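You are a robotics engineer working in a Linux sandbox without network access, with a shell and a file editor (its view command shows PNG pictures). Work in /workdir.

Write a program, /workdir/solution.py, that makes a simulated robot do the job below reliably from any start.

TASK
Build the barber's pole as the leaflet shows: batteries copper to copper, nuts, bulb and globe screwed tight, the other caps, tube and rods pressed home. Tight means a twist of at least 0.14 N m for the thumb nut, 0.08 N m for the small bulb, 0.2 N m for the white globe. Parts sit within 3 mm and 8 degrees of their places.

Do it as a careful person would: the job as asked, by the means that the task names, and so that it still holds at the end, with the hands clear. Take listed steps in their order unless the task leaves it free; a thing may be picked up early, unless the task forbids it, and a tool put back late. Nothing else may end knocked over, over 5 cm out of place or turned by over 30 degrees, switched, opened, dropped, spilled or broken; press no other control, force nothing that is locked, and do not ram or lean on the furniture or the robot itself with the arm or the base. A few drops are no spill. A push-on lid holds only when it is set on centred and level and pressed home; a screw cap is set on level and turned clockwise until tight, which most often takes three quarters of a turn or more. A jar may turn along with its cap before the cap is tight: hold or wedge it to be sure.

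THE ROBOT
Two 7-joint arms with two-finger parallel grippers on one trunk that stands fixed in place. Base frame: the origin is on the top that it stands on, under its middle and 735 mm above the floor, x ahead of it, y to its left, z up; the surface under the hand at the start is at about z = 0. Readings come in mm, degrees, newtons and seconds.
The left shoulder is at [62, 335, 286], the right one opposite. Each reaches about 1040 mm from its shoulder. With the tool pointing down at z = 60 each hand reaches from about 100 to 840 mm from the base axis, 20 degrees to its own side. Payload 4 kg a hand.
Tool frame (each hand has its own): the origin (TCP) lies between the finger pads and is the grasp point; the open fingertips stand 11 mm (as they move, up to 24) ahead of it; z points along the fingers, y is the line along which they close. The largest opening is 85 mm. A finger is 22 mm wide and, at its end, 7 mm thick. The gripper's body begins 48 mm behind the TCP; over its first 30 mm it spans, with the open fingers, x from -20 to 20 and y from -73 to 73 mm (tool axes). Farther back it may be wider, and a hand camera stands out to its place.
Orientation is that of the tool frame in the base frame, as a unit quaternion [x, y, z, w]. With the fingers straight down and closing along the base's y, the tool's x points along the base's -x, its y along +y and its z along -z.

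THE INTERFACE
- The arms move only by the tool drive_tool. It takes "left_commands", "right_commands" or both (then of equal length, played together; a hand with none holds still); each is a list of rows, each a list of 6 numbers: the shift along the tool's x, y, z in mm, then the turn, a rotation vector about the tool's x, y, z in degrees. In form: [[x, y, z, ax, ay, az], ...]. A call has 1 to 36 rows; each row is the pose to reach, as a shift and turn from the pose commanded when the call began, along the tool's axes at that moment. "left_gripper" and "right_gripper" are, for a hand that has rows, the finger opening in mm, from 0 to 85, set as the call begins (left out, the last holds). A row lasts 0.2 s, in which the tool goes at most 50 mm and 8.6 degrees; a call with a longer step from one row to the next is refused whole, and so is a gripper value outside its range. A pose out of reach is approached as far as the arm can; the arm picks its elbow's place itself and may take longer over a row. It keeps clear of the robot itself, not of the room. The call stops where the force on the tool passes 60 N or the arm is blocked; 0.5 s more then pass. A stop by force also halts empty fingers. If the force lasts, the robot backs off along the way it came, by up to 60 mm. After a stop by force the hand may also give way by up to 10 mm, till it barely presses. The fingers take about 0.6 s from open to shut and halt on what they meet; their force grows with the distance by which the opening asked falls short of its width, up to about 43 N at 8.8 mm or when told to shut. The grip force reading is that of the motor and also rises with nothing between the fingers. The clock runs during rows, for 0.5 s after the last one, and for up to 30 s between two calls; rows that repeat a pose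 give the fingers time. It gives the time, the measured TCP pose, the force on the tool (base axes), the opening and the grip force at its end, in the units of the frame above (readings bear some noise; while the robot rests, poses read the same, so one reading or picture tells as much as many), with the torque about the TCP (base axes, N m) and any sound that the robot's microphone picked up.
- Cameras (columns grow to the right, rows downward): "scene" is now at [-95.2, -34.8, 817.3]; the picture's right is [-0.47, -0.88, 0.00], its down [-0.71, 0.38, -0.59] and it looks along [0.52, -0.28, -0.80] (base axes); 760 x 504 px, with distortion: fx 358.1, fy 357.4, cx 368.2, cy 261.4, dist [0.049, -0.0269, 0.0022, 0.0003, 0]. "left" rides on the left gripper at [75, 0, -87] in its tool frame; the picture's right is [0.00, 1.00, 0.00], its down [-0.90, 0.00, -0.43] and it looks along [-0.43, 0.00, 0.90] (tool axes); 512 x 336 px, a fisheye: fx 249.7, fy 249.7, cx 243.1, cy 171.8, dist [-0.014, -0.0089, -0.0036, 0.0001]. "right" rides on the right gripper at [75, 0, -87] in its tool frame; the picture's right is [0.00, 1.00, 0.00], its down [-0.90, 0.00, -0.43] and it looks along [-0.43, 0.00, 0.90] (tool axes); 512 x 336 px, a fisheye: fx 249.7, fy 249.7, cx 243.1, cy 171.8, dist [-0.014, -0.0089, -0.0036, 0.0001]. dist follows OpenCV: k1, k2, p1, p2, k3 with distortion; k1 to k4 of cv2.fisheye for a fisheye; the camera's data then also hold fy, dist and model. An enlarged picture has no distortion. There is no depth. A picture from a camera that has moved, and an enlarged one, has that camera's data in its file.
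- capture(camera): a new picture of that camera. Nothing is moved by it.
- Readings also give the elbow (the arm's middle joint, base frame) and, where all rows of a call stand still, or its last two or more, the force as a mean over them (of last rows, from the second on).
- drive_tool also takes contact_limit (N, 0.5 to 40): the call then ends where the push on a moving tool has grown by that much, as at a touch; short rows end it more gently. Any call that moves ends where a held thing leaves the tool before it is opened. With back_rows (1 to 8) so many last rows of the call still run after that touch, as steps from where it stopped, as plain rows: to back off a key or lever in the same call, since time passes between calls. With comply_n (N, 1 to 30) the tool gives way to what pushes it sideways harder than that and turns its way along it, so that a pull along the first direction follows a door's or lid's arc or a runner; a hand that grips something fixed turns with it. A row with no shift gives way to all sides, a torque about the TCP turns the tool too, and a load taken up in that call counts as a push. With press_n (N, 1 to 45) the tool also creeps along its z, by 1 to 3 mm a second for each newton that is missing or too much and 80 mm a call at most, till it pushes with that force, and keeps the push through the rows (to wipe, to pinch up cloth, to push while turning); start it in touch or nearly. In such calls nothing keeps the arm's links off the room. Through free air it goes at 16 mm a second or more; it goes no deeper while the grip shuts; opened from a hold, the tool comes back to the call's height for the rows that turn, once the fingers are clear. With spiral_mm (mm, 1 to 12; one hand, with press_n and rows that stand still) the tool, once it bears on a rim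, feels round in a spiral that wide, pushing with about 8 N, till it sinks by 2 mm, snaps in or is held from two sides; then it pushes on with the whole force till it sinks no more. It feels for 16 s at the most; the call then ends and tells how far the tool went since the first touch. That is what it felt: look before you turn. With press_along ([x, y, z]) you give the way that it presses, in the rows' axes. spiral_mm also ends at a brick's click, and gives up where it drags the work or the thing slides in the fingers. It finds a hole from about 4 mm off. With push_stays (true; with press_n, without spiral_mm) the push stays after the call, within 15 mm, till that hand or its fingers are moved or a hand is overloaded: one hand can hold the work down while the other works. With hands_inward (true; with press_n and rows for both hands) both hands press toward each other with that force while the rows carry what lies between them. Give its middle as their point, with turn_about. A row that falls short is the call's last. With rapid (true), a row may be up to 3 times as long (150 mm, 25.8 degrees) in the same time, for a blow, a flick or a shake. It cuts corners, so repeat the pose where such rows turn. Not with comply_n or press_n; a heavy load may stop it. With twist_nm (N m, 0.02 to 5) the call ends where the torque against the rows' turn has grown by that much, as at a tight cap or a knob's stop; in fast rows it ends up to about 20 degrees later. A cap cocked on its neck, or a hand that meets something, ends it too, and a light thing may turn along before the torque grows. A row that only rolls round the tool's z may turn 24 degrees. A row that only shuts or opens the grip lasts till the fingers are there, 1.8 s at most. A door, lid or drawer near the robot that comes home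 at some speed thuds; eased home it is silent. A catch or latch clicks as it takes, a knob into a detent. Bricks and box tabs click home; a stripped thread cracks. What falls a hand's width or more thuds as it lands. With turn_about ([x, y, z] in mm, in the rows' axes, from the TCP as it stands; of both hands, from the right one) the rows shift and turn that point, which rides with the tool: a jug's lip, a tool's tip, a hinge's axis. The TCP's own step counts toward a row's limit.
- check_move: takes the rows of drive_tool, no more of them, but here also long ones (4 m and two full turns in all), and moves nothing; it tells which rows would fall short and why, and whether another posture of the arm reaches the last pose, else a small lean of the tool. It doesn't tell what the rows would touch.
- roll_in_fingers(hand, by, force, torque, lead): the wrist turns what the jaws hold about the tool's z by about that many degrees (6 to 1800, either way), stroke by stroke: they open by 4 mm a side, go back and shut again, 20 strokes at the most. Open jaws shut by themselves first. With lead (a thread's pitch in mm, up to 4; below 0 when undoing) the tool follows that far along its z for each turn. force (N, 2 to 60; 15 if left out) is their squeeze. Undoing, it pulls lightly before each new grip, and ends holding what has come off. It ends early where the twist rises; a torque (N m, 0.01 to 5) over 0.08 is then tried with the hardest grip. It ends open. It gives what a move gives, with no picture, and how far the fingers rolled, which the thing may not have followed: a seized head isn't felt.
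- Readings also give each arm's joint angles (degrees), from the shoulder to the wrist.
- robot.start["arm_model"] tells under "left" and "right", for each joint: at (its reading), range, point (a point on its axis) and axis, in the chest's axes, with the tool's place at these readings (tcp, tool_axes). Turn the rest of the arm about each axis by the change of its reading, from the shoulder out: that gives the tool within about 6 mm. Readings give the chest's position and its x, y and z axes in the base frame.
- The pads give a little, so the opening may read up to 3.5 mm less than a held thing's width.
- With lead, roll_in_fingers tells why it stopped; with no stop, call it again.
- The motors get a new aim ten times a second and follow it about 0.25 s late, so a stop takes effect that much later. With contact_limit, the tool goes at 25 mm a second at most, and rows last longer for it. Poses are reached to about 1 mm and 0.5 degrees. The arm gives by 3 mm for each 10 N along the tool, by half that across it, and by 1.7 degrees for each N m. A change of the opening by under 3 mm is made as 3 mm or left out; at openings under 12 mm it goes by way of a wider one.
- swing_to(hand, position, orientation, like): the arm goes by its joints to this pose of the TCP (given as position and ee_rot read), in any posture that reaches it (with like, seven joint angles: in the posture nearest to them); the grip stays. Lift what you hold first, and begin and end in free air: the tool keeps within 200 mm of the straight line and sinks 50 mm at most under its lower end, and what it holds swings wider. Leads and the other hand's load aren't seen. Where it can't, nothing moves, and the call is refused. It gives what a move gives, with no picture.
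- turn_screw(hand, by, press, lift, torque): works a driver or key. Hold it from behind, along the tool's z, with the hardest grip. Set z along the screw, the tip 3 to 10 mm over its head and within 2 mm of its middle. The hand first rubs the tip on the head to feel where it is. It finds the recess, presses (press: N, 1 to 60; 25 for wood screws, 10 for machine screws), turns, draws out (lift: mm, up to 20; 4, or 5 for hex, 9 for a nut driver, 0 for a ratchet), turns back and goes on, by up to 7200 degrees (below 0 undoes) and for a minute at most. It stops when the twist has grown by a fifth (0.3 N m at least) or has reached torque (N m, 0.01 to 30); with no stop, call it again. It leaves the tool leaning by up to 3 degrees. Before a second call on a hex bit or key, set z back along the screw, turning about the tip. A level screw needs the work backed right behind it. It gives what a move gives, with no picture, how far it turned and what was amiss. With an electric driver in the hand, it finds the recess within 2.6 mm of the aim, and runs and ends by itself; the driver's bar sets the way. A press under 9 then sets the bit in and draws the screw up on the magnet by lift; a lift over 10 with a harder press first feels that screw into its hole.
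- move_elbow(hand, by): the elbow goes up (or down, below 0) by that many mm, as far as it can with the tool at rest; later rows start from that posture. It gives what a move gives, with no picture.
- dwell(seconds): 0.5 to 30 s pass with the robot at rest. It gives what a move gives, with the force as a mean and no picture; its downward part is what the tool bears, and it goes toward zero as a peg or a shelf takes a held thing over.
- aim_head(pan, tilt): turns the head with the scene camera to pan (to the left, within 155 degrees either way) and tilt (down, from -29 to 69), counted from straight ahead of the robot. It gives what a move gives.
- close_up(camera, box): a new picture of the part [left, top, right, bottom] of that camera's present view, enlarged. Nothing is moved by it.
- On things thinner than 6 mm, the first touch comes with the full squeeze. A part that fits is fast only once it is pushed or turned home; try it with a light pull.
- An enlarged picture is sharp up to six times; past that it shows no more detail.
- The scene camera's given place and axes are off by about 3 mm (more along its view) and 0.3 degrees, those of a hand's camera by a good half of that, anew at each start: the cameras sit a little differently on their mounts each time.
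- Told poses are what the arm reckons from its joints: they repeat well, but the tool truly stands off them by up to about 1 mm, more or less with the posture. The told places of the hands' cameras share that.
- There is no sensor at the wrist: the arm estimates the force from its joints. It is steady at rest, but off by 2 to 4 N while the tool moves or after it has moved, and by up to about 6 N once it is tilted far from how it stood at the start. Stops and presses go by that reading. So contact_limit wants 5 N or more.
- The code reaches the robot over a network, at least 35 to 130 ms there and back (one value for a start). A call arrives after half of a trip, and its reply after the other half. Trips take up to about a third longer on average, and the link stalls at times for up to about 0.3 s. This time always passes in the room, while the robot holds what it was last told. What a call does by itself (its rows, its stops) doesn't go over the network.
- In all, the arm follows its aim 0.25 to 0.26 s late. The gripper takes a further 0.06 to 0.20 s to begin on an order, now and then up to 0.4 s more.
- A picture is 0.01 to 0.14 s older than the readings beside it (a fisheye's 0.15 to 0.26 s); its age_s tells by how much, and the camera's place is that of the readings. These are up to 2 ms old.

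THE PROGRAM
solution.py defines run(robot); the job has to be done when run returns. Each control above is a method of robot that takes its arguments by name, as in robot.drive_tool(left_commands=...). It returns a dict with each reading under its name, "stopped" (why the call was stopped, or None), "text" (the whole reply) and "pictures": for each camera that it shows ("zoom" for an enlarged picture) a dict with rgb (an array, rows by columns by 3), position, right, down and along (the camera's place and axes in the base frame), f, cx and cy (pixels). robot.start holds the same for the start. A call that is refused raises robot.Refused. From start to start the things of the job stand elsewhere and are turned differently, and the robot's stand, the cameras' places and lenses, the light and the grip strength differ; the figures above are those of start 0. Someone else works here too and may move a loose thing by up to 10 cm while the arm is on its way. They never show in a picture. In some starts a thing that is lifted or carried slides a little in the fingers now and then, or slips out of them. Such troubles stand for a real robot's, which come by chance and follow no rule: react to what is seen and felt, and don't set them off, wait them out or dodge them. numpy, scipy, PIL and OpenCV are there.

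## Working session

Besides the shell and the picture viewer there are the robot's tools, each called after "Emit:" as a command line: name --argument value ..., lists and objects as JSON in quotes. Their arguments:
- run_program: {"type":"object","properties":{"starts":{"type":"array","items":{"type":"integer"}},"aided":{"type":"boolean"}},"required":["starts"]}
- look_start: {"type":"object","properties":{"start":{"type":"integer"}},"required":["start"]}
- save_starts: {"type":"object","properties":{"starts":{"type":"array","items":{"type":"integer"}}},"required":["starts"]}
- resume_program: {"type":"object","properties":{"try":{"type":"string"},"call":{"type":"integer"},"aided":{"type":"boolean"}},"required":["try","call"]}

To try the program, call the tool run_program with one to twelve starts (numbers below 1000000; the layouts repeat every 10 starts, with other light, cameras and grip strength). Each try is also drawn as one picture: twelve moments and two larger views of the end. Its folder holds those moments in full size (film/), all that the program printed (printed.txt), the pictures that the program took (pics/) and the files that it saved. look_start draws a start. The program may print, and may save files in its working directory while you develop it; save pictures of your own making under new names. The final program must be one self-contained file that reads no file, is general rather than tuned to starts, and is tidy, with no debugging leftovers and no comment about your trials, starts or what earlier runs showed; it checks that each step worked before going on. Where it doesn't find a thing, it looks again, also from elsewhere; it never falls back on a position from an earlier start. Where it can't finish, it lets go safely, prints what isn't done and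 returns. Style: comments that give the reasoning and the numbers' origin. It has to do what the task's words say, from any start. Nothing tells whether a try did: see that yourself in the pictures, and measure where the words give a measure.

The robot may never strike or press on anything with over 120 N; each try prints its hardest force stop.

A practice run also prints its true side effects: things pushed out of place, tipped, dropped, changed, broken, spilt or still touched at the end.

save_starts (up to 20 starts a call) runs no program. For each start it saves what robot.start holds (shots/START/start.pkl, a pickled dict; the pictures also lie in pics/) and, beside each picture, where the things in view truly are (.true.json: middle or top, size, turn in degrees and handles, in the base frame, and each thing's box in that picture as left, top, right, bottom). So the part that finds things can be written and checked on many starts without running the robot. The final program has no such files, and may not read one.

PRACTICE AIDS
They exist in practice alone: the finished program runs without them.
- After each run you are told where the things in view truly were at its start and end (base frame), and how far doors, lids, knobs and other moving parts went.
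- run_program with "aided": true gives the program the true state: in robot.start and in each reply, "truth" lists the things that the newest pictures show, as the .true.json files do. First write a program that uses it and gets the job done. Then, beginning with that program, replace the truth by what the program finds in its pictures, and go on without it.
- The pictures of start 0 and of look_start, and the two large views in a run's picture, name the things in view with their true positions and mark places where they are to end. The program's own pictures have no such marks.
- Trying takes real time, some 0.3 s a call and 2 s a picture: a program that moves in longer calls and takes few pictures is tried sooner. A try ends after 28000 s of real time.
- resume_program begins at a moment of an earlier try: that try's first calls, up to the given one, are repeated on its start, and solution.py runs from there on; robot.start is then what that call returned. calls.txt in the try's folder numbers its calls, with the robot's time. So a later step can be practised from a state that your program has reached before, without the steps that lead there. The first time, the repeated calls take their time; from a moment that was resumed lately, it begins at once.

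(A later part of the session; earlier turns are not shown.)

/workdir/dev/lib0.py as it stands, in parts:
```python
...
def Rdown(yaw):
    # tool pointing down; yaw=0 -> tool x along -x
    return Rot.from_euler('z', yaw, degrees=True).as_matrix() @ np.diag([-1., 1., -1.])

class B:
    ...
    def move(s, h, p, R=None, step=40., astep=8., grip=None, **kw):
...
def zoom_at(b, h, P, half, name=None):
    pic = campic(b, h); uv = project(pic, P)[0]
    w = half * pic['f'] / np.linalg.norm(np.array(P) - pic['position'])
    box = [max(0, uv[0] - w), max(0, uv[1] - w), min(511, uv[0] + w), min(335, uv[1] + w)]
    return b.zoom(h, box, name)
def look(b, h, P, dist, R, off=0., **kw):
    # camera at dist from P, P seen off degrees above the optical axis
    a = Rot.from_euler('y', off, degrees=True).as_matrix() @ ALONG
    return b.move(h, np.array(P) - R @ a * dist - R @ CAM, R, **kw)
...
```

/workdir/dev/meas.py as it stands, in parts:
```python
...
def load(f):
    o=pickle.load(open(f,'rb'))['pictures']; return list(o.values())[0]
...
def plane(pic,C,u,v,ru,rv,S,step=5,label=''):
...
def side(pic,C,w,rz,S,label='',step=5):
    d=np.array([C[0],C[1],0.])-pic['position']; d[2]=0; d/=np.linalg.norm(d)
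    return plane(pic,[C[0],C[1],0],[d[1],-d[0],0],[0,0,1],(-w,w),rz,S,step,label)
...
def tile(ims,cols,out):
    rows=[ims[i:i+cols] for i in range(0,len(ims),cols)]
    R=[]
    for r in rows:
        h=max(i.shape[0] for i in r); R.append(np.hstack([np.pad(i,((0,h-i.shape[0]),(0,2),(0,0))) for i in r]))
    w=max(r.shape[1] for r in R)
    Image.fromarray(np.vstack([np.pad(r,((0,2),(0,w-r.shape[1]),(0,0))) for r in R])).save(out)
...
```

View /workdir/pics/a.png

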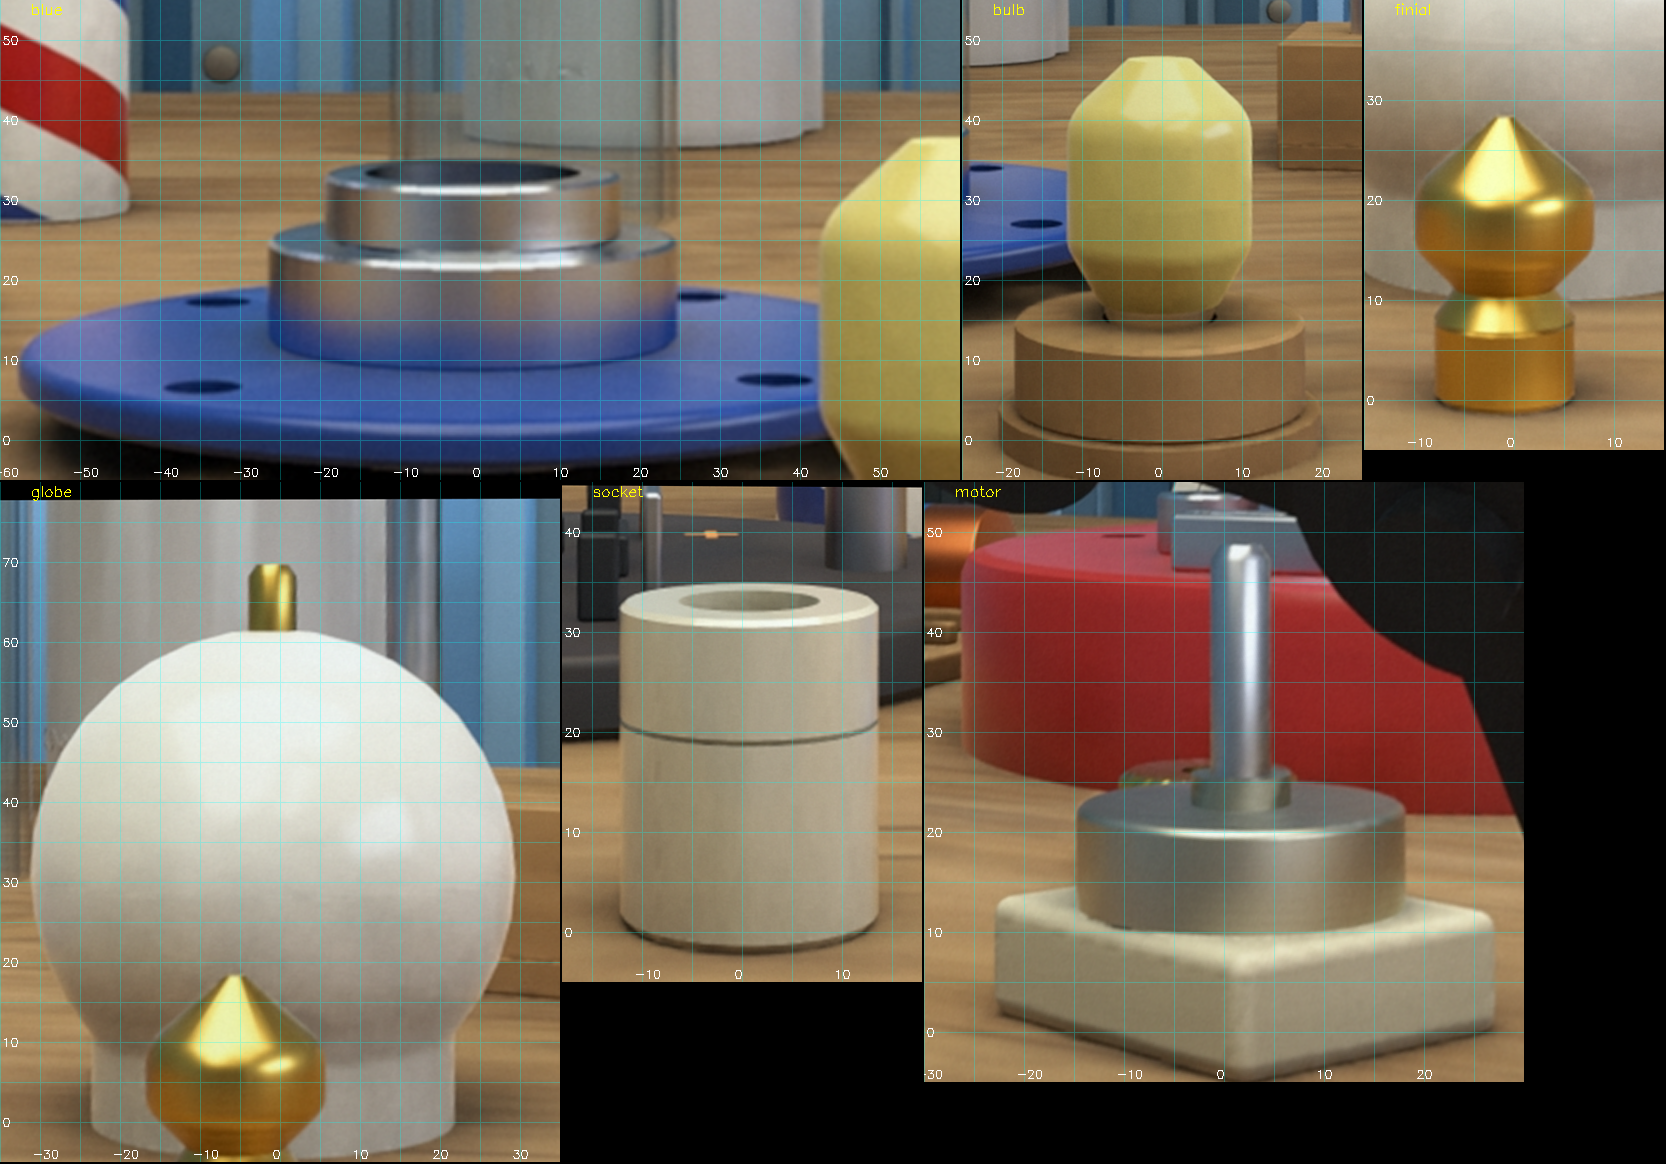

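View /workdir/pics/b.png

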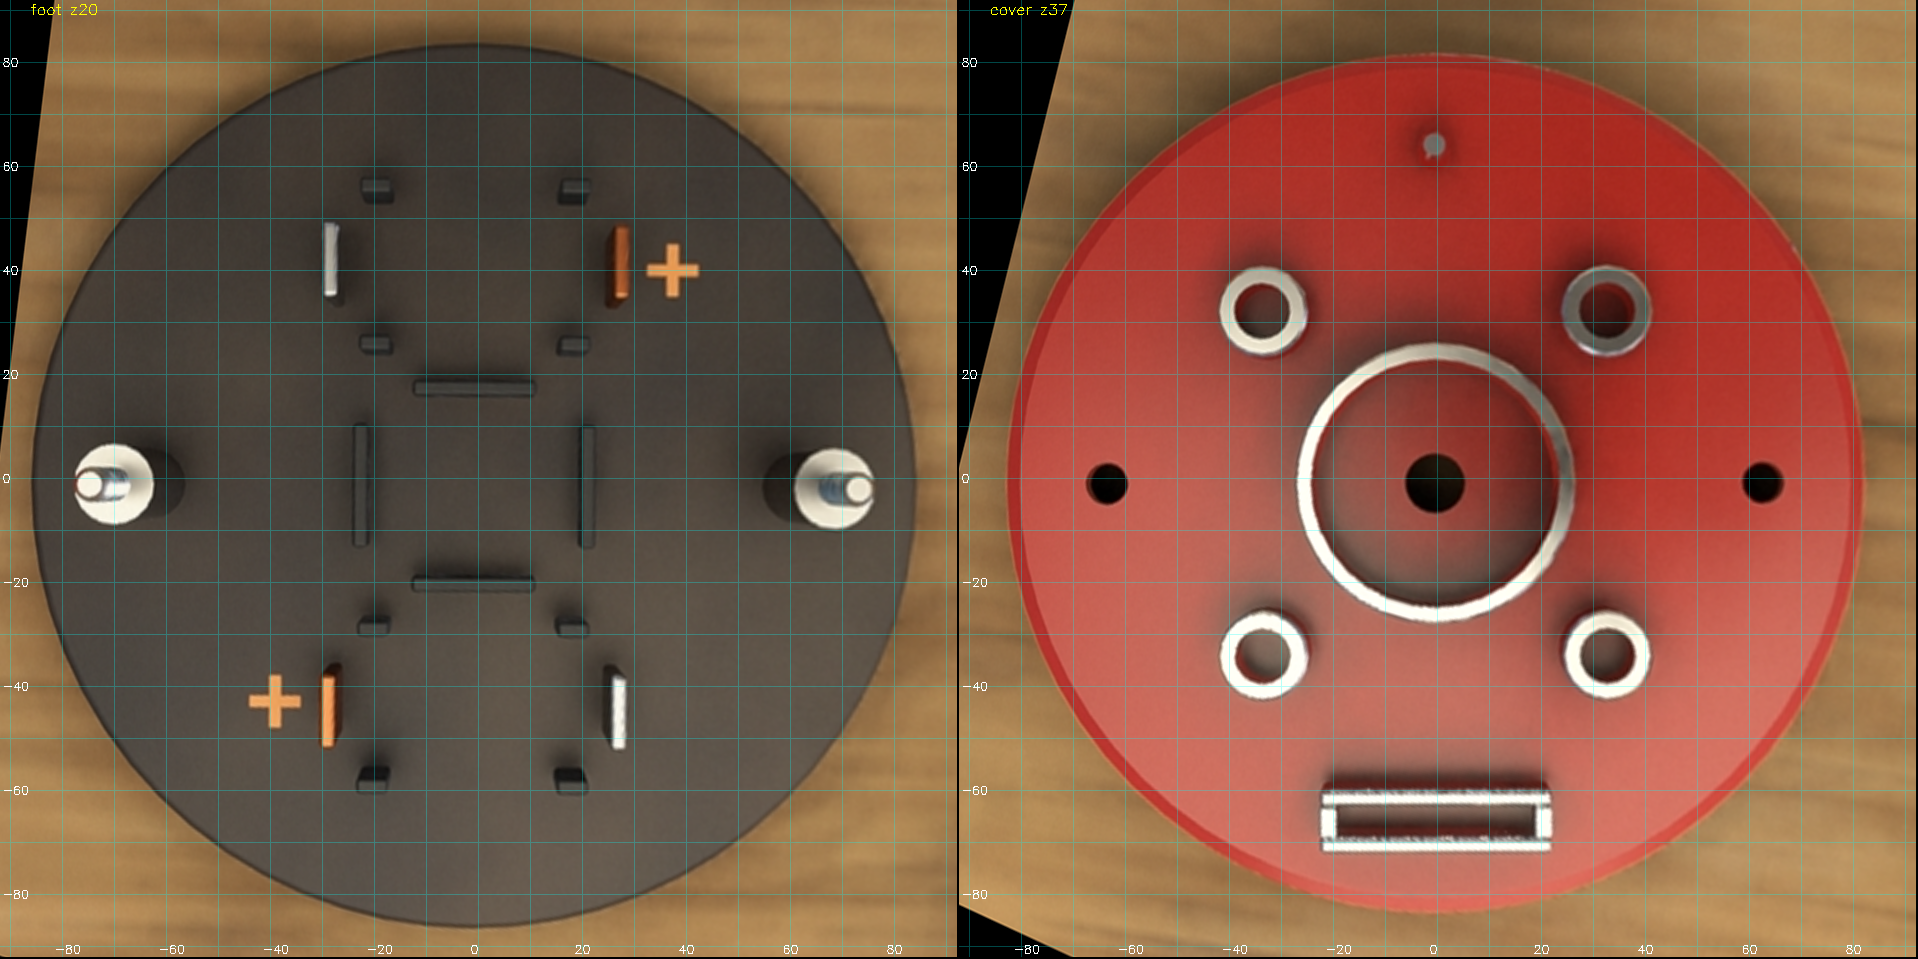

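```bash
cd /workdir; cat dev/lib0.py > solution.py; cat >> solution.py <<'E'
T = dict(foot=([446,-245,20],100), motor=([654,-217,24],35), bat=([667,-553,19],65), cover=([573,-418,30],100), drum=([285,-300,70],90),
  sign=([224,88,25],50), nut1=([642,-294,7],22), cap=([288,153,8],22), disc=([753,-405,15],35), tube=([218,-218,80],100), rods=([170,-8,90],120))
def run(robot):
    b = B(robot)
    o = b.move('left', [450, 350, 400], Rdown(120))
    b.move('right', [550, -400, 330], Rdown(130))
    b.move('right', [600, -300, 300], Rdown(227))
    for n, yaw in [('foot', 227), ('cover', 234), ('disc', 227), ('bat', 239)]:
        P, half = T[n]; P = np.array(P, float)
        o = look(b, 'right', P + [0, 0, 0], 260 if half > 80 else 190, Rdown(yaw), -12 if n != 'disc' else -14)
        print(n, o['right_position'], o['stopped'])
        zoom_at(b, 'right', P, half, n + '_a')
    b.move('right', [600, -400, 250], Rdown(140))
    for n, yaw in [('foot', 137), ('cover', 144)]:
        P, half = T[n]; P = np.array(P, float)
        o = look(b, 'right', P + [0, 0, 0], 300, Rdown(yaw), -8)
        print(n, o['right_position'], o['stopped'])
        zoom_at(b, 'right', P, half, n + '_b')
    b.move('right', [400, -200, 300], Rdown(90))
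    P = np.array([196, -62, 170.])
    o = look(b, 'right', P, 170, Rdown(150), -12); print(o['text'])
    zoom_at(b, 'right', P, 25, 'rod_a'); zoom_at(b, 'right', [170, -8, 30], 110, 'rod_b')
    o = look(b, 'right', [170, -8, 178], 200, Rdown(150), 25.5); print(o['text'])
    zoom_at(b, 'right', [170, -8, 178], 80, 'rod_top')
    b.move('right', [200, 0, 300], Rdown(90))
    o = look(b, 'right', T['sign'][0], 330, Rdown(60), 5); print(o['text'])
    zoom_at(b, 'right', T['sign'][0], 50, 'sign_back')
    # fingertip reach by touching a free spot of the table
    b.move('right', [400, 0, 300], Rdown(140))
    for w in (85, 70, 55, 40, 25, 10, 0):
        b.move('right', [540, 10, 60 if w == 85 else 36], Rdown(140), grip=w)
        o = b.move('right', [540, 10, 35], grip=w); f0 = o['right_contact_force']
        o = b.move('right', [540, 10, 5], step=1.5, contact_limit=6)
        print(w, f0, o['right_position'], o['right_contact_force'], o['right_grip_width'], o['right_gripper_force'])
        if w == 85: print(o['text'])
    b.move('right', [540, 10, 100])
E
```

```text
(no output)
```

Emit:
run_program --starts '[0]'

```text
start 0: the program ran to its end; ended at 83 s after 48 calls; force stops 0; side effects: none; picture: runs/005_start0/film.png
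truly, at the start (base frame, mm): iron pole foot middle [446.0, -245.0, 30.0], turned 137.0 degrees; gear motor middle [654.0, -217.0, 24.0], turned 118.0 degrees; round battery middle [654.0, -576.0, 19.0], turned 149.0 degrees; round battery middle [681.0, -531.0, 19.0], turned 149.0 degrees; red pole cover middle [573.0, -418.0, 23.0], turned 144.0 degrees; striped drum middle [285.0, -300.0, 70.0], turned 158.0 degrees; open sign middle [224.0, 88.0, 25.0], turned 123.0 degrees; thumb nut middle [642.0, -294.0, 7.0], turned 116.0 degrees; thumb nut middle [694.0, -329.0, 7.0], turned 99.0 degrees; ribbed switch cap middle [288.0, 153.0, 8.0], turned 136.0 degrees; drive disc middle [753.0, -405.0, 15.0], turned 135.0 degrees; clear tube middle [218.0, -218.0, 80.0], turned 130.0 degrees; guard rod middle [196.0, -62.0, 92.0], turned 116.0 degrees; guard rod middle [178.0, -26.0, 92.0], turned 116.0 degrees; guard rod middle [161.0, 10.0, 92.0], turned 116.0 degrees; guard rod middle [144.0, 46.0, 92.0], turned 116.0 degrees
truly, at the end (base frame, mm): iron pole foot middle [446.0, -245.0, 30.0], turned 137.0 degrees; gear motor middle [654.0, -217.0, 24.0], turned 118.0 degrees; round battery middle [654.0, -576.0, 19.0], turned 149.0 degrees; round battery middle [681.0, -531.0, 19.0], turned 149.0 degrees; red pole cover middle [573.0, -418.0, 23.0], turned 144.0 degrees; striped drum middle [285.0, -300.0, 70.0], turned 158.0 degrees; open sign middle [224.0, 88.0, 25.0], turned 123.0 degrees; thumb nut middle [642.0, -294.0, 7.0], turned 116.0 degrees; thumb nut middle [694.0, -329.0, 7.0], turned 99.0 degrees; ribbed switch cap middle [288.0, 153.0, 8.0], turned 136.0 degrees; drive disc middle [753.0, -405.0, 15.0], turned 135.0 degrees; clear tube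 middle [218.0, -218.0, 80.0], turned 130.0 degrees; guard rod middle [196.0, -62.0, 92.0], turned 116.0 degrees; guard rod middle [178.0, -26.0, 92.0], turned 116.0 degrees; guard rod middle [161.0, 10.0, 92.0], turned 116.0 degrees; guard rod middle [144.0, 46.0, 92.0], turned 116.0 degrees
ed pose now lies on the row's line, as far along as the tool got
85 [0.9, -1.4, 0.3] [539.2, 10.3, 11.1] [0.0, -1.5, 1.1] 85.0 1.0
clock: 51.6
left_position: [449.7, 349.5, 400.0]
left_ee_rot: [0.866, -0.501, 0.0, 0.001]
left_contact_force: [1.9, -1.7, 1.6]
left_ft_torque: [0.31, 0.36, 0.01]
left_grip_width: 85.0
left_gripper_force: 0.0
left_joint angles: [-10.5, 10.9, -9.5, 77.5, 1.8, 91.9, 61.3]
left_elbow: [135.9, 349.8, 698.9]
right_position: [539.2, 10.3, 11.1]
right_ee_rot: [0.939, -0.344, -0.003, 0.002]
right_contact_force: [0.0, -1.5, 1.1]
right_ft_torque: [0.28, 0.03, 0.2]
right_grip_width: 85.0
right_gripper_force: 1.0
right_joint angles: [45.7, 56.8, 20.6, 74.6, -21.8, 52.8, -60.6]
right_elbow: [311.0, -80.9, 514.3]
right joints allow a turn about the tool's z of: [140.0, -290.0]
chest position: [0.2, -0.1, 285.8]
chest axes: [[1.0, 0.0, 0.0], [0.0, 1.0, 0.0], [0.0, 0.0, 1.0]]
head pan, tilt: [-28.2, 53.6]
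stopped in row 21 (right hand): the force on the tool changed by as much as was asked; the commanded pose now lies on the row's line, as far along as the tool got
STOP stopped in row 18 (right hand): the force on the tool changed by as much as was asked; the commanded pose now lies on the row's line, as far along as the tool got
70 [-0.4, -0.5, 1.1] [540.3, 10.2, 16.9] [0.0, -2.4, 0.9] 70.3 0.7
STOP stopped in row 14 (right hand): the force on the tool changed by as much as was asked; the commanded pose now lies on the row's line, as far along as the tool got
55 [-0.4, -1.9, -0.6] [539.6, 9.8, 20.7] [-0.2, -0.6, 1.9] 55.6 0.1
STOP stopped in row 12 (right hand): the force on the tool changed by as much as was asked; the commanded pose now lies on the row's line, as far along as the tool got
40 [0.2, -0.6, 2.2] [539.8, 10.1, 23.1] [1.4, 0.1, 2.0] 40.9 0.4
STOP stopped in row 11 (right hand): the force on the tool changed by as much as was asked; the commanded pose now lies on the row's line, as far along as the tool got
25 [-0.4, -0.9, 0.5] [540.5, 9.8, 24.5] [-1.8, 0.5, 1.3] 24.8 0.4
STOP stopped in row 10 (right hand): the force on the tool changed by as much as was asked; the commanded pose now lies on the row's line, as far along as the tool got
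10 [0.1, 0.3, 0.3] [540.0, 10.0, 24.9] [2.5, -1.9, 2.8] 9.4 0.2
STOP stopped in row 11 (right hand): the force on the tool changed by as much as was asked; the commanded pose now lies on the row's line, as far along as the tool got
0 [-0.7, -0.8, -0.2] [540.1, 10.4, 24.5] [-1.6, -0.4, 3.1] 0.0 34.5
```

```bash
cd /workdir; python3 - <<'E'
import sys; sys.path.insert(0,'dev')
from meas import *
L=lambda n: load('runs/005_start0/'+n+'.pkl')
def vp(pic,C,yaw,off,ru,rz,S,label):
    c,s=np.cos(np.radians(yaw)),np.sin(np.radians(yaw))
    return plane(pic,np.array([C[0],C[1],0])+off*np.array([-s,c,0]),[c,s,0],[0,0,1],ru,rz,S,5,label)
F=[445.7,-243.8]; Cv=[573.5,-417.5]
ims=[vp(L('foot_a'),F,137,0,(-92,92),(-20,68),5,'foot y=0'),vp(L('foot_a'),F,137,-42,(-45,45),(-5,45),8,'foot y=-42'),
vp(L('cover_a'),Cv,144,0,(-92,92),(-15,75),5,'cover y=0'),vp(L('cover_b'),Cv,234,0,(-90,90),(-5,70),4.5,'cover x=0'),
side(L('disc_a'),[753,-405],26,(-15,45),8,'disc'),side(L('rod_a'),[196,-62],14,(150,185),12,'rod'),L('sign_back')['rgb'][60:460,60:460],L('rod_top')['rgb'][30:480,30:480]]
tile(ims[:4],2,'pics/a.png'); tile(ims[4:],4,'pics/b.png')
E
```

```text
(no output)
```

View /workdir/pics/a.png

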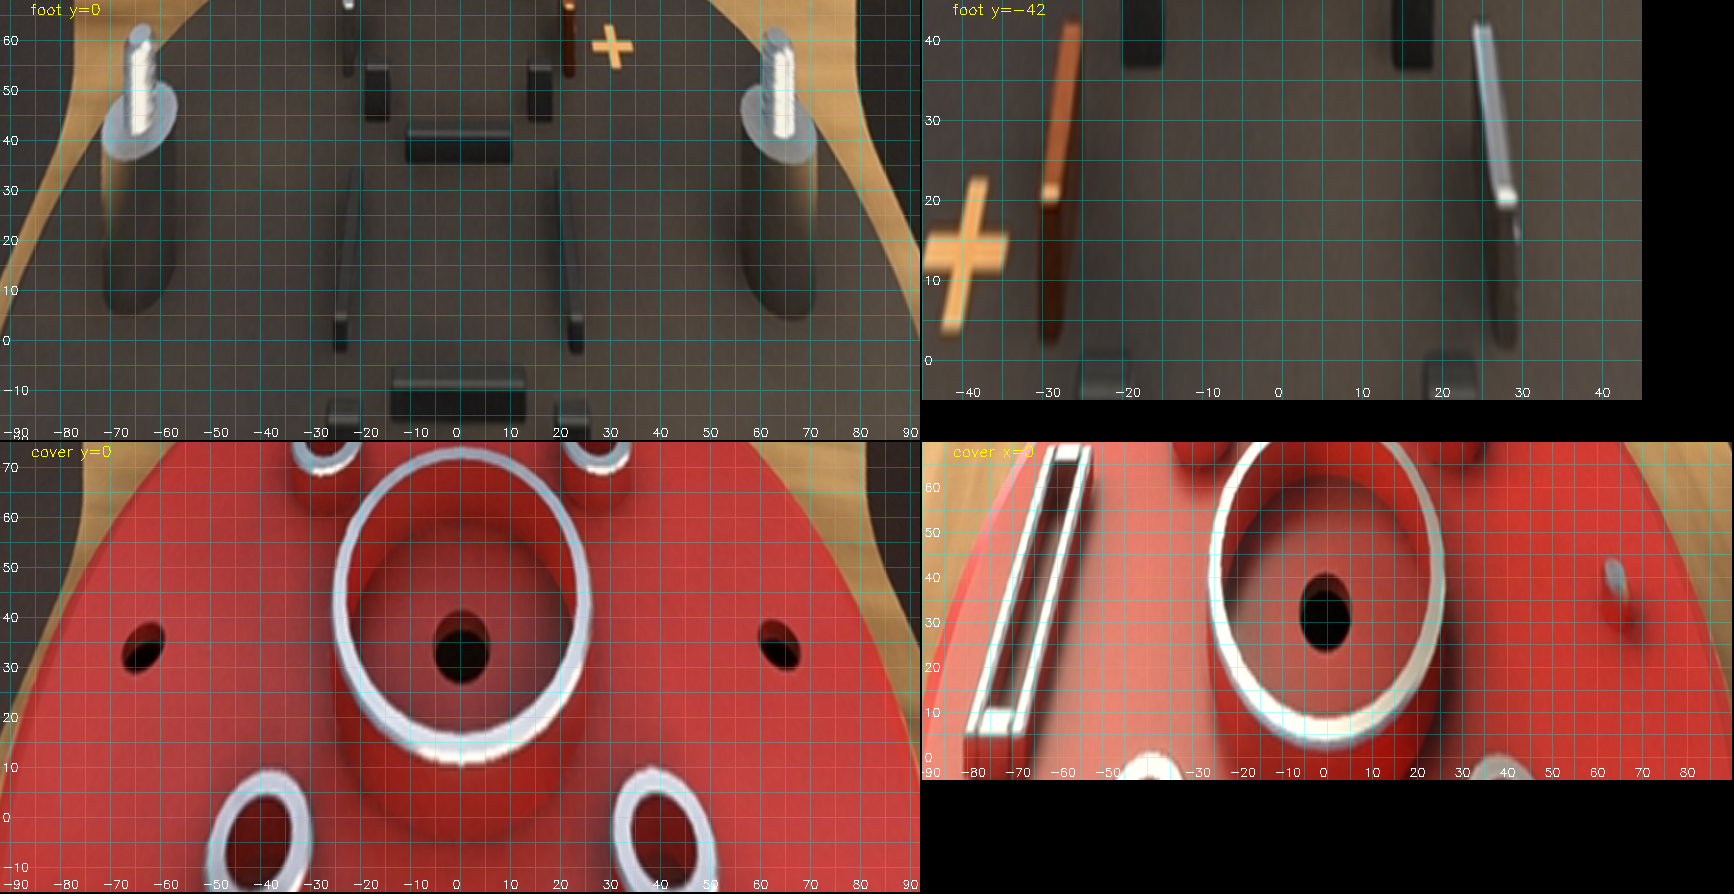

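View /workdir/pics/b.png

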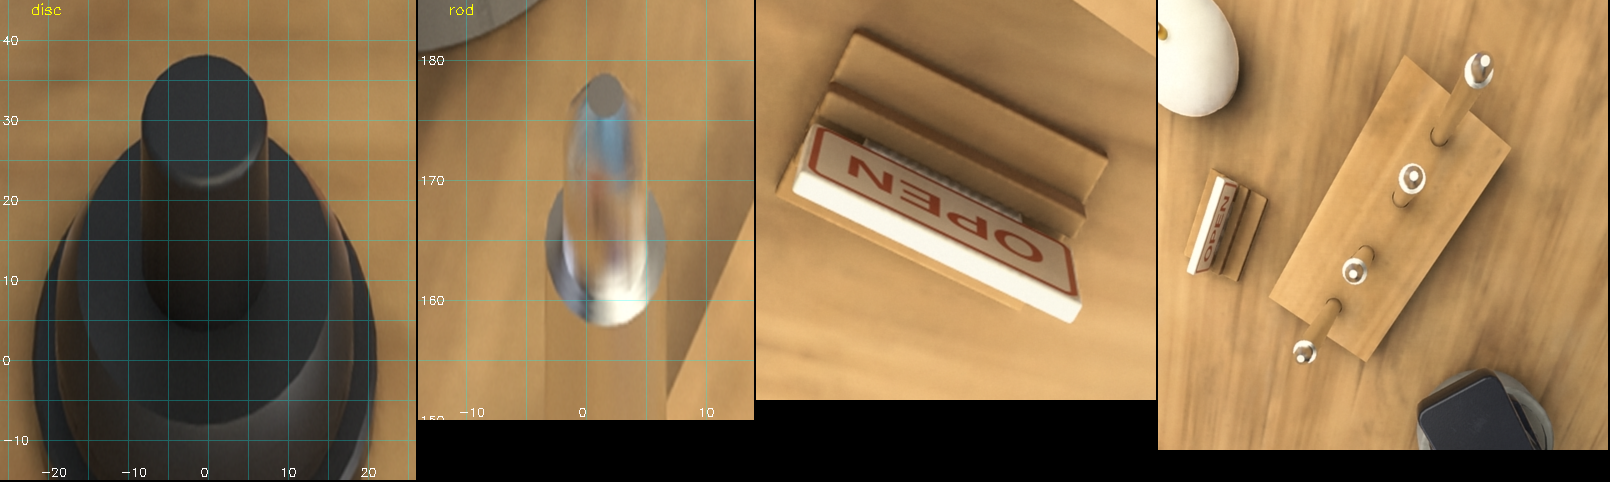

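```bash
mkdir -p /workdir/src; cd /workdir; cat > src/a_base.py <<'E'
"""Builds the barber's pole from its kit with the right arm.

Lengths are mm, angles degrees, forces N.  A pose is a 4 x 4 matrix in the base frame.
Every part has its own frame: the origin under its middle, z up as it stands on the table.
"""
import itertools
import math

import cv2
import numpy as np
from scipy.optimize import least_squares
from scipy.spatial.transform import Rotation


class Trouble(Exception):
    """A step did not work out."""


# ----------------------------------------------------------------------------- poses

def shift(x=0.0, y=0.0, z=0.0):
    T = np.eye(4)
    T[:3, 3] = x, y, z
    return T


def turn(x=0.0, y=0.0, z=0.0):
    """A pose that only turns, by this rotation vector."""
    T = np.eye(4)
    T[:3, :3] = Rotation.from_rotvec([x, y, z], degrees=True).as_matrix()
    return T


def upright(x, y, z=0.0, yaw=0.0):
    return shift(x, y, z) @ turn(z=yaw)


def carry(T, points):
    return np.asarray(points, float) @ T[:3, :3].T + T[:3, 3]


def rotvec(T):
    return Rotation.from_matrix(T[:3, :3]).as_rotvec(degrees=True)


def yaw_of(T):
    return math.degrees(math.atan2(T[1, 0], T[0, 0]))


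def wrap(angle, period=360.0):
    return (angle + period / 2) % period - period / 2


def apart(A, B):
    """Distance between two poses, seen from above."""
    return float(np.linalg.norm(A[:2, 3] - B[:2, 3]))


inv = np.linalg.inv
DOWN = turn(y=180)      # fingers straight down, the hand camera looking along the base's x

E
cat > src/b_arm.py <<'E'

# ----------------------------------------------------------------------------- the arm

SHOULDER = np.array([62.0, -335.0, 286.0])
WRIST_BACK = 310.0      # TCP to the wrist's bend, from arm_model
ARM_SPAN = 735.0        # upper arm and forearm, from arm_model
CAMERA_PITCH = 25.5     # the hand camera looks inward by asin(0.43)
CAMERA = shift(75, 0, -87) @ turn(y=-CAMERA_PITCH) @ turn(z=90)     # its axes: right, down, along


def bearing(T):
    """Direction from the shoulder to the wrist of a tool pose."""
    wrist = carry(T, [0, 0, -WRIST_BACK]) - SHOULDER
    return math.degrees(math.atan2(wrist[1], wrist[0]))


def tilt_and_yaw(T):
    """Splits a tool pose into a level rotation vector that leans it, and its yaw."""
    axis = np.cross([0, 0, -1.0], T[:3, 2])
    sine = np.linalg.norm(axis)
    tilt = axis / max(sine, 1e-9) * math.degrees(math.atan2(sine, -T[2, 2]))
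    return tilt, yaw_of(turn(*-tilt) @ T @ DOWN)


def wrist_roll(T):
    """About what the last joint reads at this pose: with the elbow up it is the yaw counted
    from the arm's bearing, less 170 degrees."""
    return wrap(tilt_and_yaw(T)[1] - bearing(T) - 170)


def reachable(T):
    """Whether the arm takes this pose with its elbow up and its joints off their ends."""
    to_wrist = carry(T, [0, 0, -WRIST_BACK]) - SHOULDER
    span = np.linalg.norm(to_wrist)
    if not 290 < span < ARM_SPAN - 14 or abs(wrist_roll(T)) > 145:
        return False
    # The forearm (314 mm) dips under the line to the wrist by the angle of the arm's triangle.
    dip = math.acos((span ** 2 + 314 ** 2 - 421 ** 2) / (2 * span * 314))
    slope = math.asin(to_wrist[2] / span) - dip
    out = to_wrist[:2] / np.linalg.norm(to_wrist[:2])
    forearm = np.r_[out * math.cos(slope), math.sin(slope)]
    return math.degrees(math.acos(forearm @ T[:3, 2])) < 110     # the wrist bends 117 at most


def tip_reach(opening):
    """How far the fingertips stand ahead of the TCP: they swing on links of 57 mm."""
    return math.sqrt(57.15 ** 2 - (opening / 2 - 4.9) ** 2) - 32.0


class Arm:
    """The right arm, moved by poses in the base frame."""

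    def __init__(self, robot):
        self.robot = robot
        self.now = robot.start

    def call(self, name, **arguments):
        self.now = getattr(self.robot, name)(**arguments)
        return self.now

    def pose_of(self, hand):
        T = shift(*self.now[hand + "_position"])
        T[:3, :3] = Rotation.from_quat(self.now[hand + "_ee_rot"]).as_matrix()
        return T

    @property
    def pose(self):
        return self.pose_of("right")

    @property
    def opening(self):
        return self.now["right_grip_width"]

    @property
    def force(self):
        return np.array(self.now["right_contact_force"])

    def play(self, poses, hand="right", grip=None, **options):
        """One call through these poses.  Rows count from the pose last commanded, and are
        taken from the measured one: what the arm fell short by is thereby made up for."""
        back = inv(self.pose_of(hand))
        rows = [np.r_[(back @ T)[:3, 3], rotvec(back @ T)].tolist() for T in poses]
        if grip is not None:
            options[hand + "_gripper"] = float(np.clip(grip, 0, 85))
        return self.call("drive_tool", **{hand + "_commands": rows}, **options)["stopped"]

    def line(self, start, goal, step):
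        """Poses from start to goal, gentle at both ends.  The yaw goes the way round that the
        last joint allows."""
        tilt0, yaw0 = tilt_and_yaw(start)
        tilt1, yaw1 = tilt_and_yaw(goal)
        about = wrist_roll(goal) - wrist_roll(start) + bearing(goal) - bearing(start)
        swing = about + wrap(yaw1 - yaw0 - about)
        way = goal[:3, 3] - start[:3, 3]
        rows = max(np.linalg.norm(way) / step, math.hypot(swing, np.linalg.norm(tilt1 - tilt0)) / 8)
        speeds = np.ones(max(1, math.ceil(rows + 1)))
        speeds[[0, -1]] = 0.5
        return [shift(*(start[:3, 3] + s * way)) @ turn(*(tilt0 + s * (tilt1 - tilt0)))
                @ turn(z=yaw0 + s * swing) @ DOWN for s in np.cumsum(speeds) / speeds.sum()]

    def go(self, *goals, step=45.0, grip=None, **options):
        """Straight lines through the goals.  Returns why it was stopped, or None."""
        poses, at = [], self.pose
        for goal in goals:
            poses += self.line(at, goal, step)
            at = goal
        poses.append(at)    # a still row, so that the next picture is of the arm at rest
        while poses:
            back = inv(self.pose)
            count = len(list(itertools.takewhile(
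                lambda T: np.linalg.norm(rotvec(back @ T)) < 165, poses[:36])))
            stopped = self.play(poses[:count], grip=grip, **options)
            if stopped:
                return stopped
            poses, grip = poses[count:], None
            if poses:       # the arm has stopped a little off the line: rejoin it
                poses = self.line(self.pose, poses[0], step) + poses[1:]
        return None

    def settle(self, goal, within=0.15):
        """Small corrections till the measured pose is the goal; one move alone ends 1 mm off."""
        for _ in range(4):
            off = inv(goal) @ self.pose
            if np.linalg.norm(off[:3, 3]) < within and np.linalg.norm(rotvec(off)) < within:
                break
            self.go(goal)

    def fingers(self, opening):
        self.play([self.pose], grip=opening)
        return self.opening

E
cat src/a_base.py src/b_arm.py > solution.py; cat >> solution.py <<'E'
import pickle, time
def camera_over(x, y, z, yaw, lean):
    T = turn(z=yaw) @ DOWN @ turn(y=lean)
    return shift(*(np.array([x, y, z]) - (T @ CAMERA)[:3, 3])) @ T
def run(robot):
    t=time.time()
    a = Arm(robot); out=[]
    L = a.pose_of('left'); G = shift(330, 720, 380) @ turn(z=70) @ DOWN
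    n=20
    a.play([shift(*(L[:3,3]+(G[:3,3]-L[:3,3])*s)) @ turn(z=70*s) @ DOWN for s in np.arange(1,n+1)/n], hand='left')
    print(a.now['left_position'], a.now['left_joint angles'], a.now['left_elbow'], a.now['stopped'])
    a.go(shift(z=400-a.pose[2,3]) @ a.pose)
    for r, az in [(590,-20),(590,5),(590,30),(590,55),(590,78),(290,80),(290,20)]:
        x, y = SHOULDER[:2] + r*np.array([math.cos(math.radians(az)), math.sin(math.radians(az))])
        T = camera_over(x, y, 540, az+180, 25.5 if r>300 else 15)
        s = a.go(T)
        print(r, az, reachable(T), round(wrist_roll(T)), s, (a.pose[:3,3]-T[:3,3]).round(1), a.now['right_joint angles'], a.now['right_elbow'], [l for l in a.now['text'].split('\n') if 'reach' in l])
        o = robot.close_up(camera='right', box=[243-122, 172-122, 243+122, 172+122]); out.append(o)
    pickle.dump(out, open('survey.pkl','wb'))
    print(time.time()-t, a.now['clock'])
E
```

```text
(no output)
```

Emit:
run_program --starts '[7]'

```text
start 7: the program ran to its end; ended at 25 s after 16 calls; force stops 0; side effects: none; picture: runs/006_start7/film.png
truly, at the start (base frame, mm): iron pole foot middle [371.0, -171.0, 30.0], turned 126.0 degrees; gear motor middle [587.0, -114.0, 24.0], turned 130.0 degrees; round battery middle [695.0, -444.0, 19.0], turned 162.0 degrees; round battery middle [711.0, -395.0, 19.0], turned 162.0 degrees; red pole cover middle [519.0, -351.0, 23.0], turned 135.0 degrees; striped drum middle [205.0, -73.0, 70.0], turned 164.0 degrees; open sign middle [187.0, 251.0, 25.0], turned 109.0 degrees; thumb nut middle [631.0, -265.0, 7.0], turned 157.0 degrees; thumb nut middle [643.0, -161.0, 7.0], turned 112.0 degrees; ribbed switch cap middle [328.0, 181.0, 8.0], turned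 141.0 degrees; drive disc middle [675.0, -226.0, 15.0], turned 153.0 degrees; clear tube middle [202.0, -219.0, 80.0], turned 147.0 degrees; guard rod middle [138.0, 14.0, 92.0], turned 136.0 degrees; guard rod middle [109.0, 42.0, 92.0], turned 136.0 degrees; guard rod middle [81.0, 70.0, 92.0], turned 136.0 degrees; guard rod middle [52.0, 98.0, 92.0], turned 136.0 degrees
truly, at the end (base frame, mm): iron pole foot middle [371.0, -171.0, 30.0], turned 126.0 degrees; gear motor middle [587.0, -114.0, 24.0], turned 130.0 degrees; round battery middle [695.0, -444.0, 19.0], turned 162.0 degrees; round battery middle [711.0, -395.0, 19.0], turned 162.0 degrees; red pole cover middle [519.0, -351.0, 23.0], turned 135.0 degrees; striped drum middle [205.0, -73.0, 70.0], turned 164.0 degrees; open sign middle [187.0, 251.0, 25.0], turned 109.0 degrees; thumb nut middle [631.0, -265.0, 7.0], turned 157.0 degrees; thumb nut middle [643.0, -161.0, 7.0], turned 112.0 degrees; ribbed switch cap middle [328.0, 181.0, 8.0], turned 141.0 degrees; drive disc middle [675.0, -226.0, 15.0], turned 153.0 degrees; clear tube middle [202.0, -219.0, 80.0], turned 147.0 degrees; guard rod middle [138.0, 14.0, 92.0], turned 136.0 degrees; guard rod middle [109.0, 42.0, 92.0], turned 136.0 degrees; guard rod middle [81.0, 70.0, 92.0], turned 136.0 degrees; guard rod middle [52.0, 98.0, 92.0], turned 136.0 degrees
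[329.8, 720.9, 379.2] [-42.1, 23.0, 22.9, 65.4, -8.9, 93.4, 172.9] [180.0, 446.2, 671.7] None
590 -20 True 10 None [0.1 0.4 0.2] [-0.5, 16.8, 29.3, 71.1, -11.6, 69.0, 8.6] [184.1, -337.1, 688.0] []
590 5 True 10 None [-0.8  0.1  0.3] [18.5, 15.6, 20.6, 72.0, -8.4, 67.8, 6.8] [171.1, -298.9, 691.0] []
590 30 True 10 None [-0.6  0.3  0. ] [35.5, 15.2, 8.7, 71.9, -3.3, 67.5, 2.9] [153.8, -269.9, 692.1] []
590 55 True 10 None [-0.7 -0.8  1.3] [54.2, 14.9, 0.2, 72.0, -0.8, 67.5, 1.1] [128.0, -245.0, 691.8] []
590 78 True 10 None [-0.4 -0.8  0.9] [69.6, 15.3, -10.9, 71.8, 3.4, 67.7, -1.9] [103.1, -228.9, 691.9] []
290 80 True 10 None [ 0.5 -0.9 -0.3] [66.6, -21.6, -5.8, 100.7, -4.1, 85.9, 7.4] [3.1, -475.1, 677.1] []
290 20 True 10 None [1.2 2.2 0.8] [44.2, -21.9, 13.3, 100.5, 7.8, 86.1, -10.2] [-48.2, -442.1, 677.0] []
41.00020742416382 25.2
```

```bash
cd /workdir; python3 - <<'E'
import sys; sys.path.insert(0,'dev')
from meas import *
o=pickle.load(open('runs/006_start7/survey.pkl','rb'))
print({k:v for k,v in o[0]['pictures']['zoom'].items() if k!='rgb'})
tile([x['pictures']['zoom']['rgb'] for x in o]+[cv2.resize(np.array(Image.open(sorted(__import__('glob').glob('runs/006_start7/film/*'))[-3]).convert('RGB')),(512,340))],4,'pics/a.png')
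E
```

```text
{'position': array([ 616. , -536.7,  539.8]), 'right': array([-0.3443, -0.9388,  0.0022]), 'down': array([-0.9388,  0.3443,  0.0037]), 'along': array([-4.2e-03, -8.0e-04, -1.0e+00]), 'f': 431.9, 'cx': 256.1, 'cy': 255.2, 'age_s': 0.192}
```

View /workdir/pics/a.png

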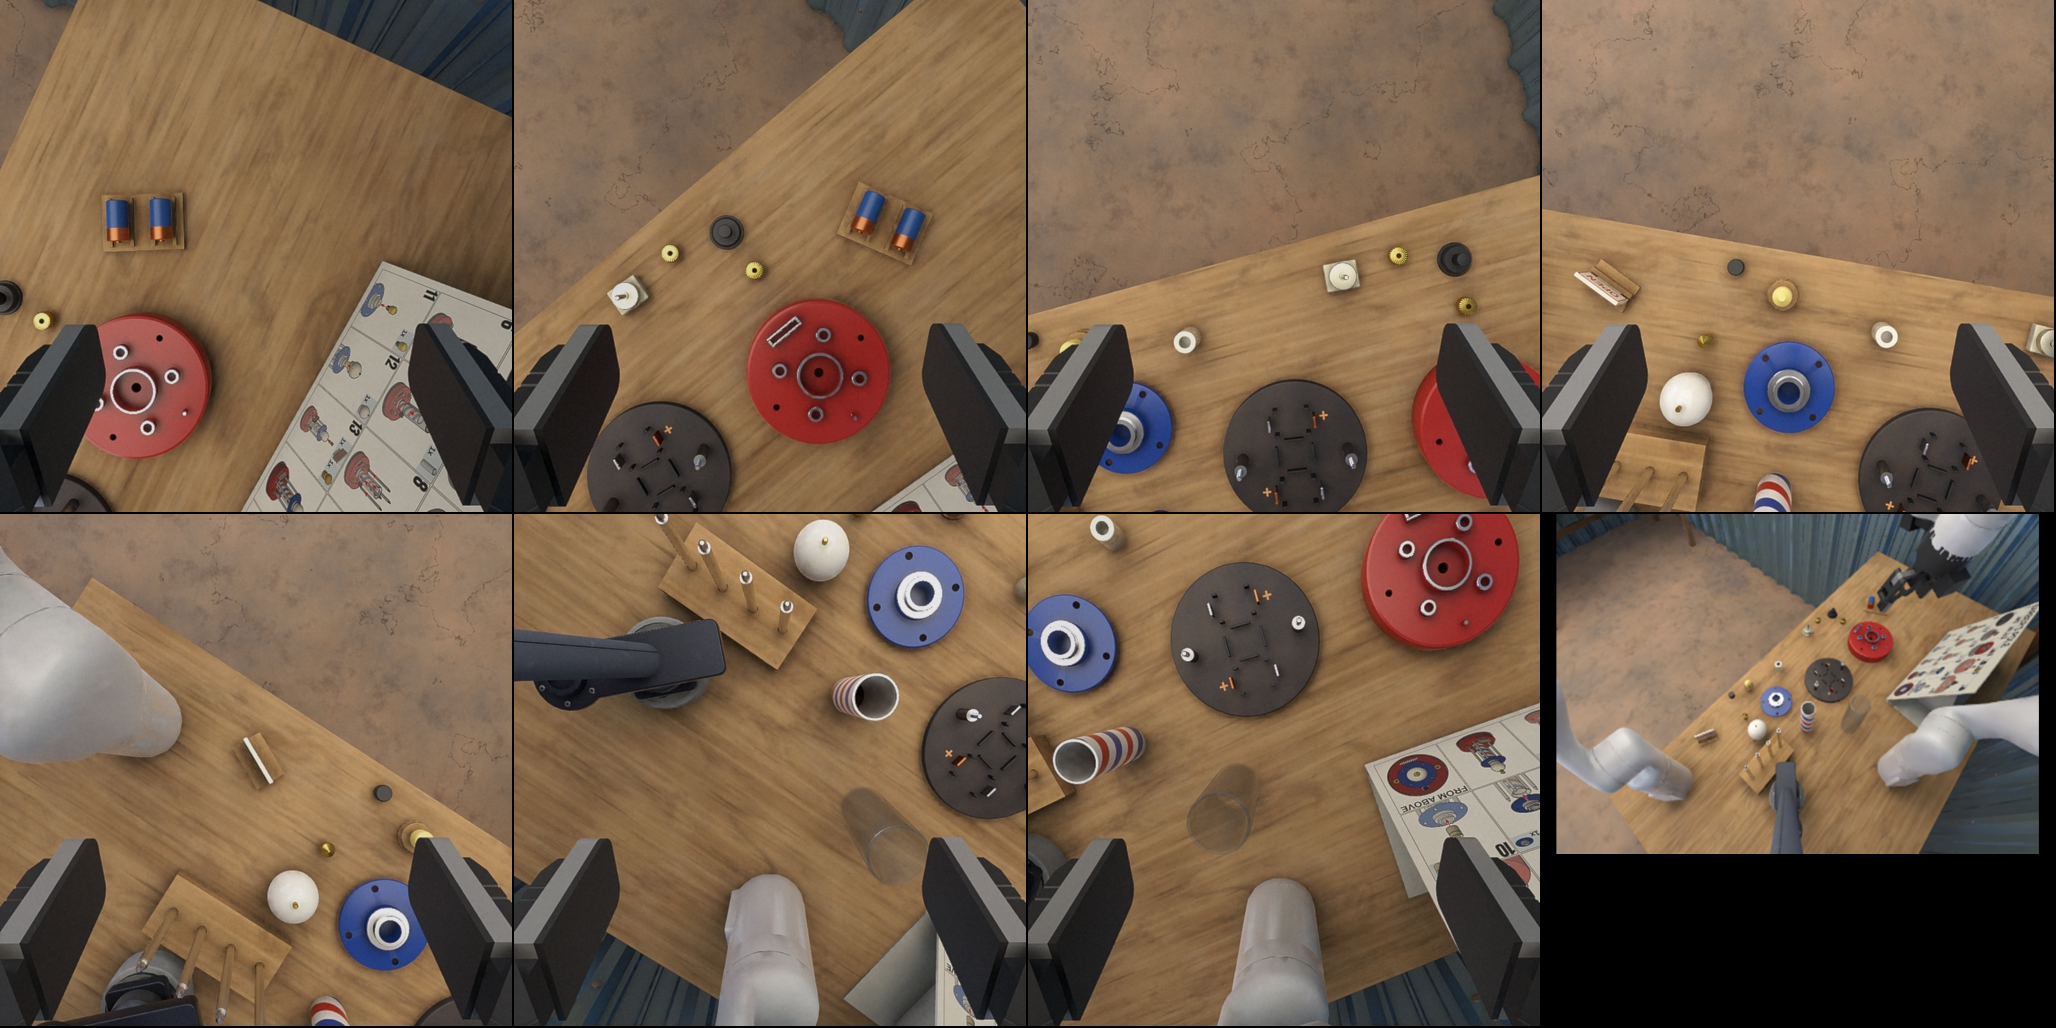

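```bash
cd /workdir; sed -i 's/for r, az in \[.*\]:/for r, az in [(560,-20),(560,5),(560,30),(560,55),(560,80),(290,80),(290,45),(290,10)]:/; s/^        print(r, az, reach.*$/        if s or "reach" in a.now["text"]: print(r, az, s, a.now["text"])/; s/^    print(a.now\[.left_position.*$//' solution.py; tail -22 solution.py
```

```text
        return self.opening

import pickle, time
def camera_over(x, y, z, yaw, lean):
    T = turn(z=yaw) @ DOWN @ turn(y=lean)
    return shift(*(np.array([x, y, z]) - (T @ CAMERA)[:3, 3])) @ T
def run(robot):
    t=time.time()
    a = Arm(robot); out=[]
    L = a.pose_of('left'); G = shift(330, 720, 380) @ turn(z=70) @ DOWN
    n=20
    a.play([shift(*(L[:3,3]+(G[:3,3]-L[:3,3])*s)) @ turn(z=70*s) @ DOWN for s in np.arange(1,n+1)/n], hand='left')

    a.go(shift(z=400-a.pose[2,3]) @ a.pose)
    for r, az in [(560,-20),(560,5),(560,30),(560,55),(560,80),(290,80),(290,45),(290,10)]:
        x, y = SHOULDER[:2] + r*np.array([math.cos(math.radians(az)), math.sin(math.radians(az))])
        T = camera_over(x, y, 540, az+180, 25.5 if r>300 else 15)
        s = a.go(T)
        if s or "reach" in a.now["text"]: print(r, az, s, a.now["text"])
        o = robot.close_up(camera='right', box=[243-122, 172-122, 243+122, 172+122]); out.append(o)
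    pickle.dump(out, open('survey.pkl','wb'))
    print(time.time()-t, a.now['clock'])
```

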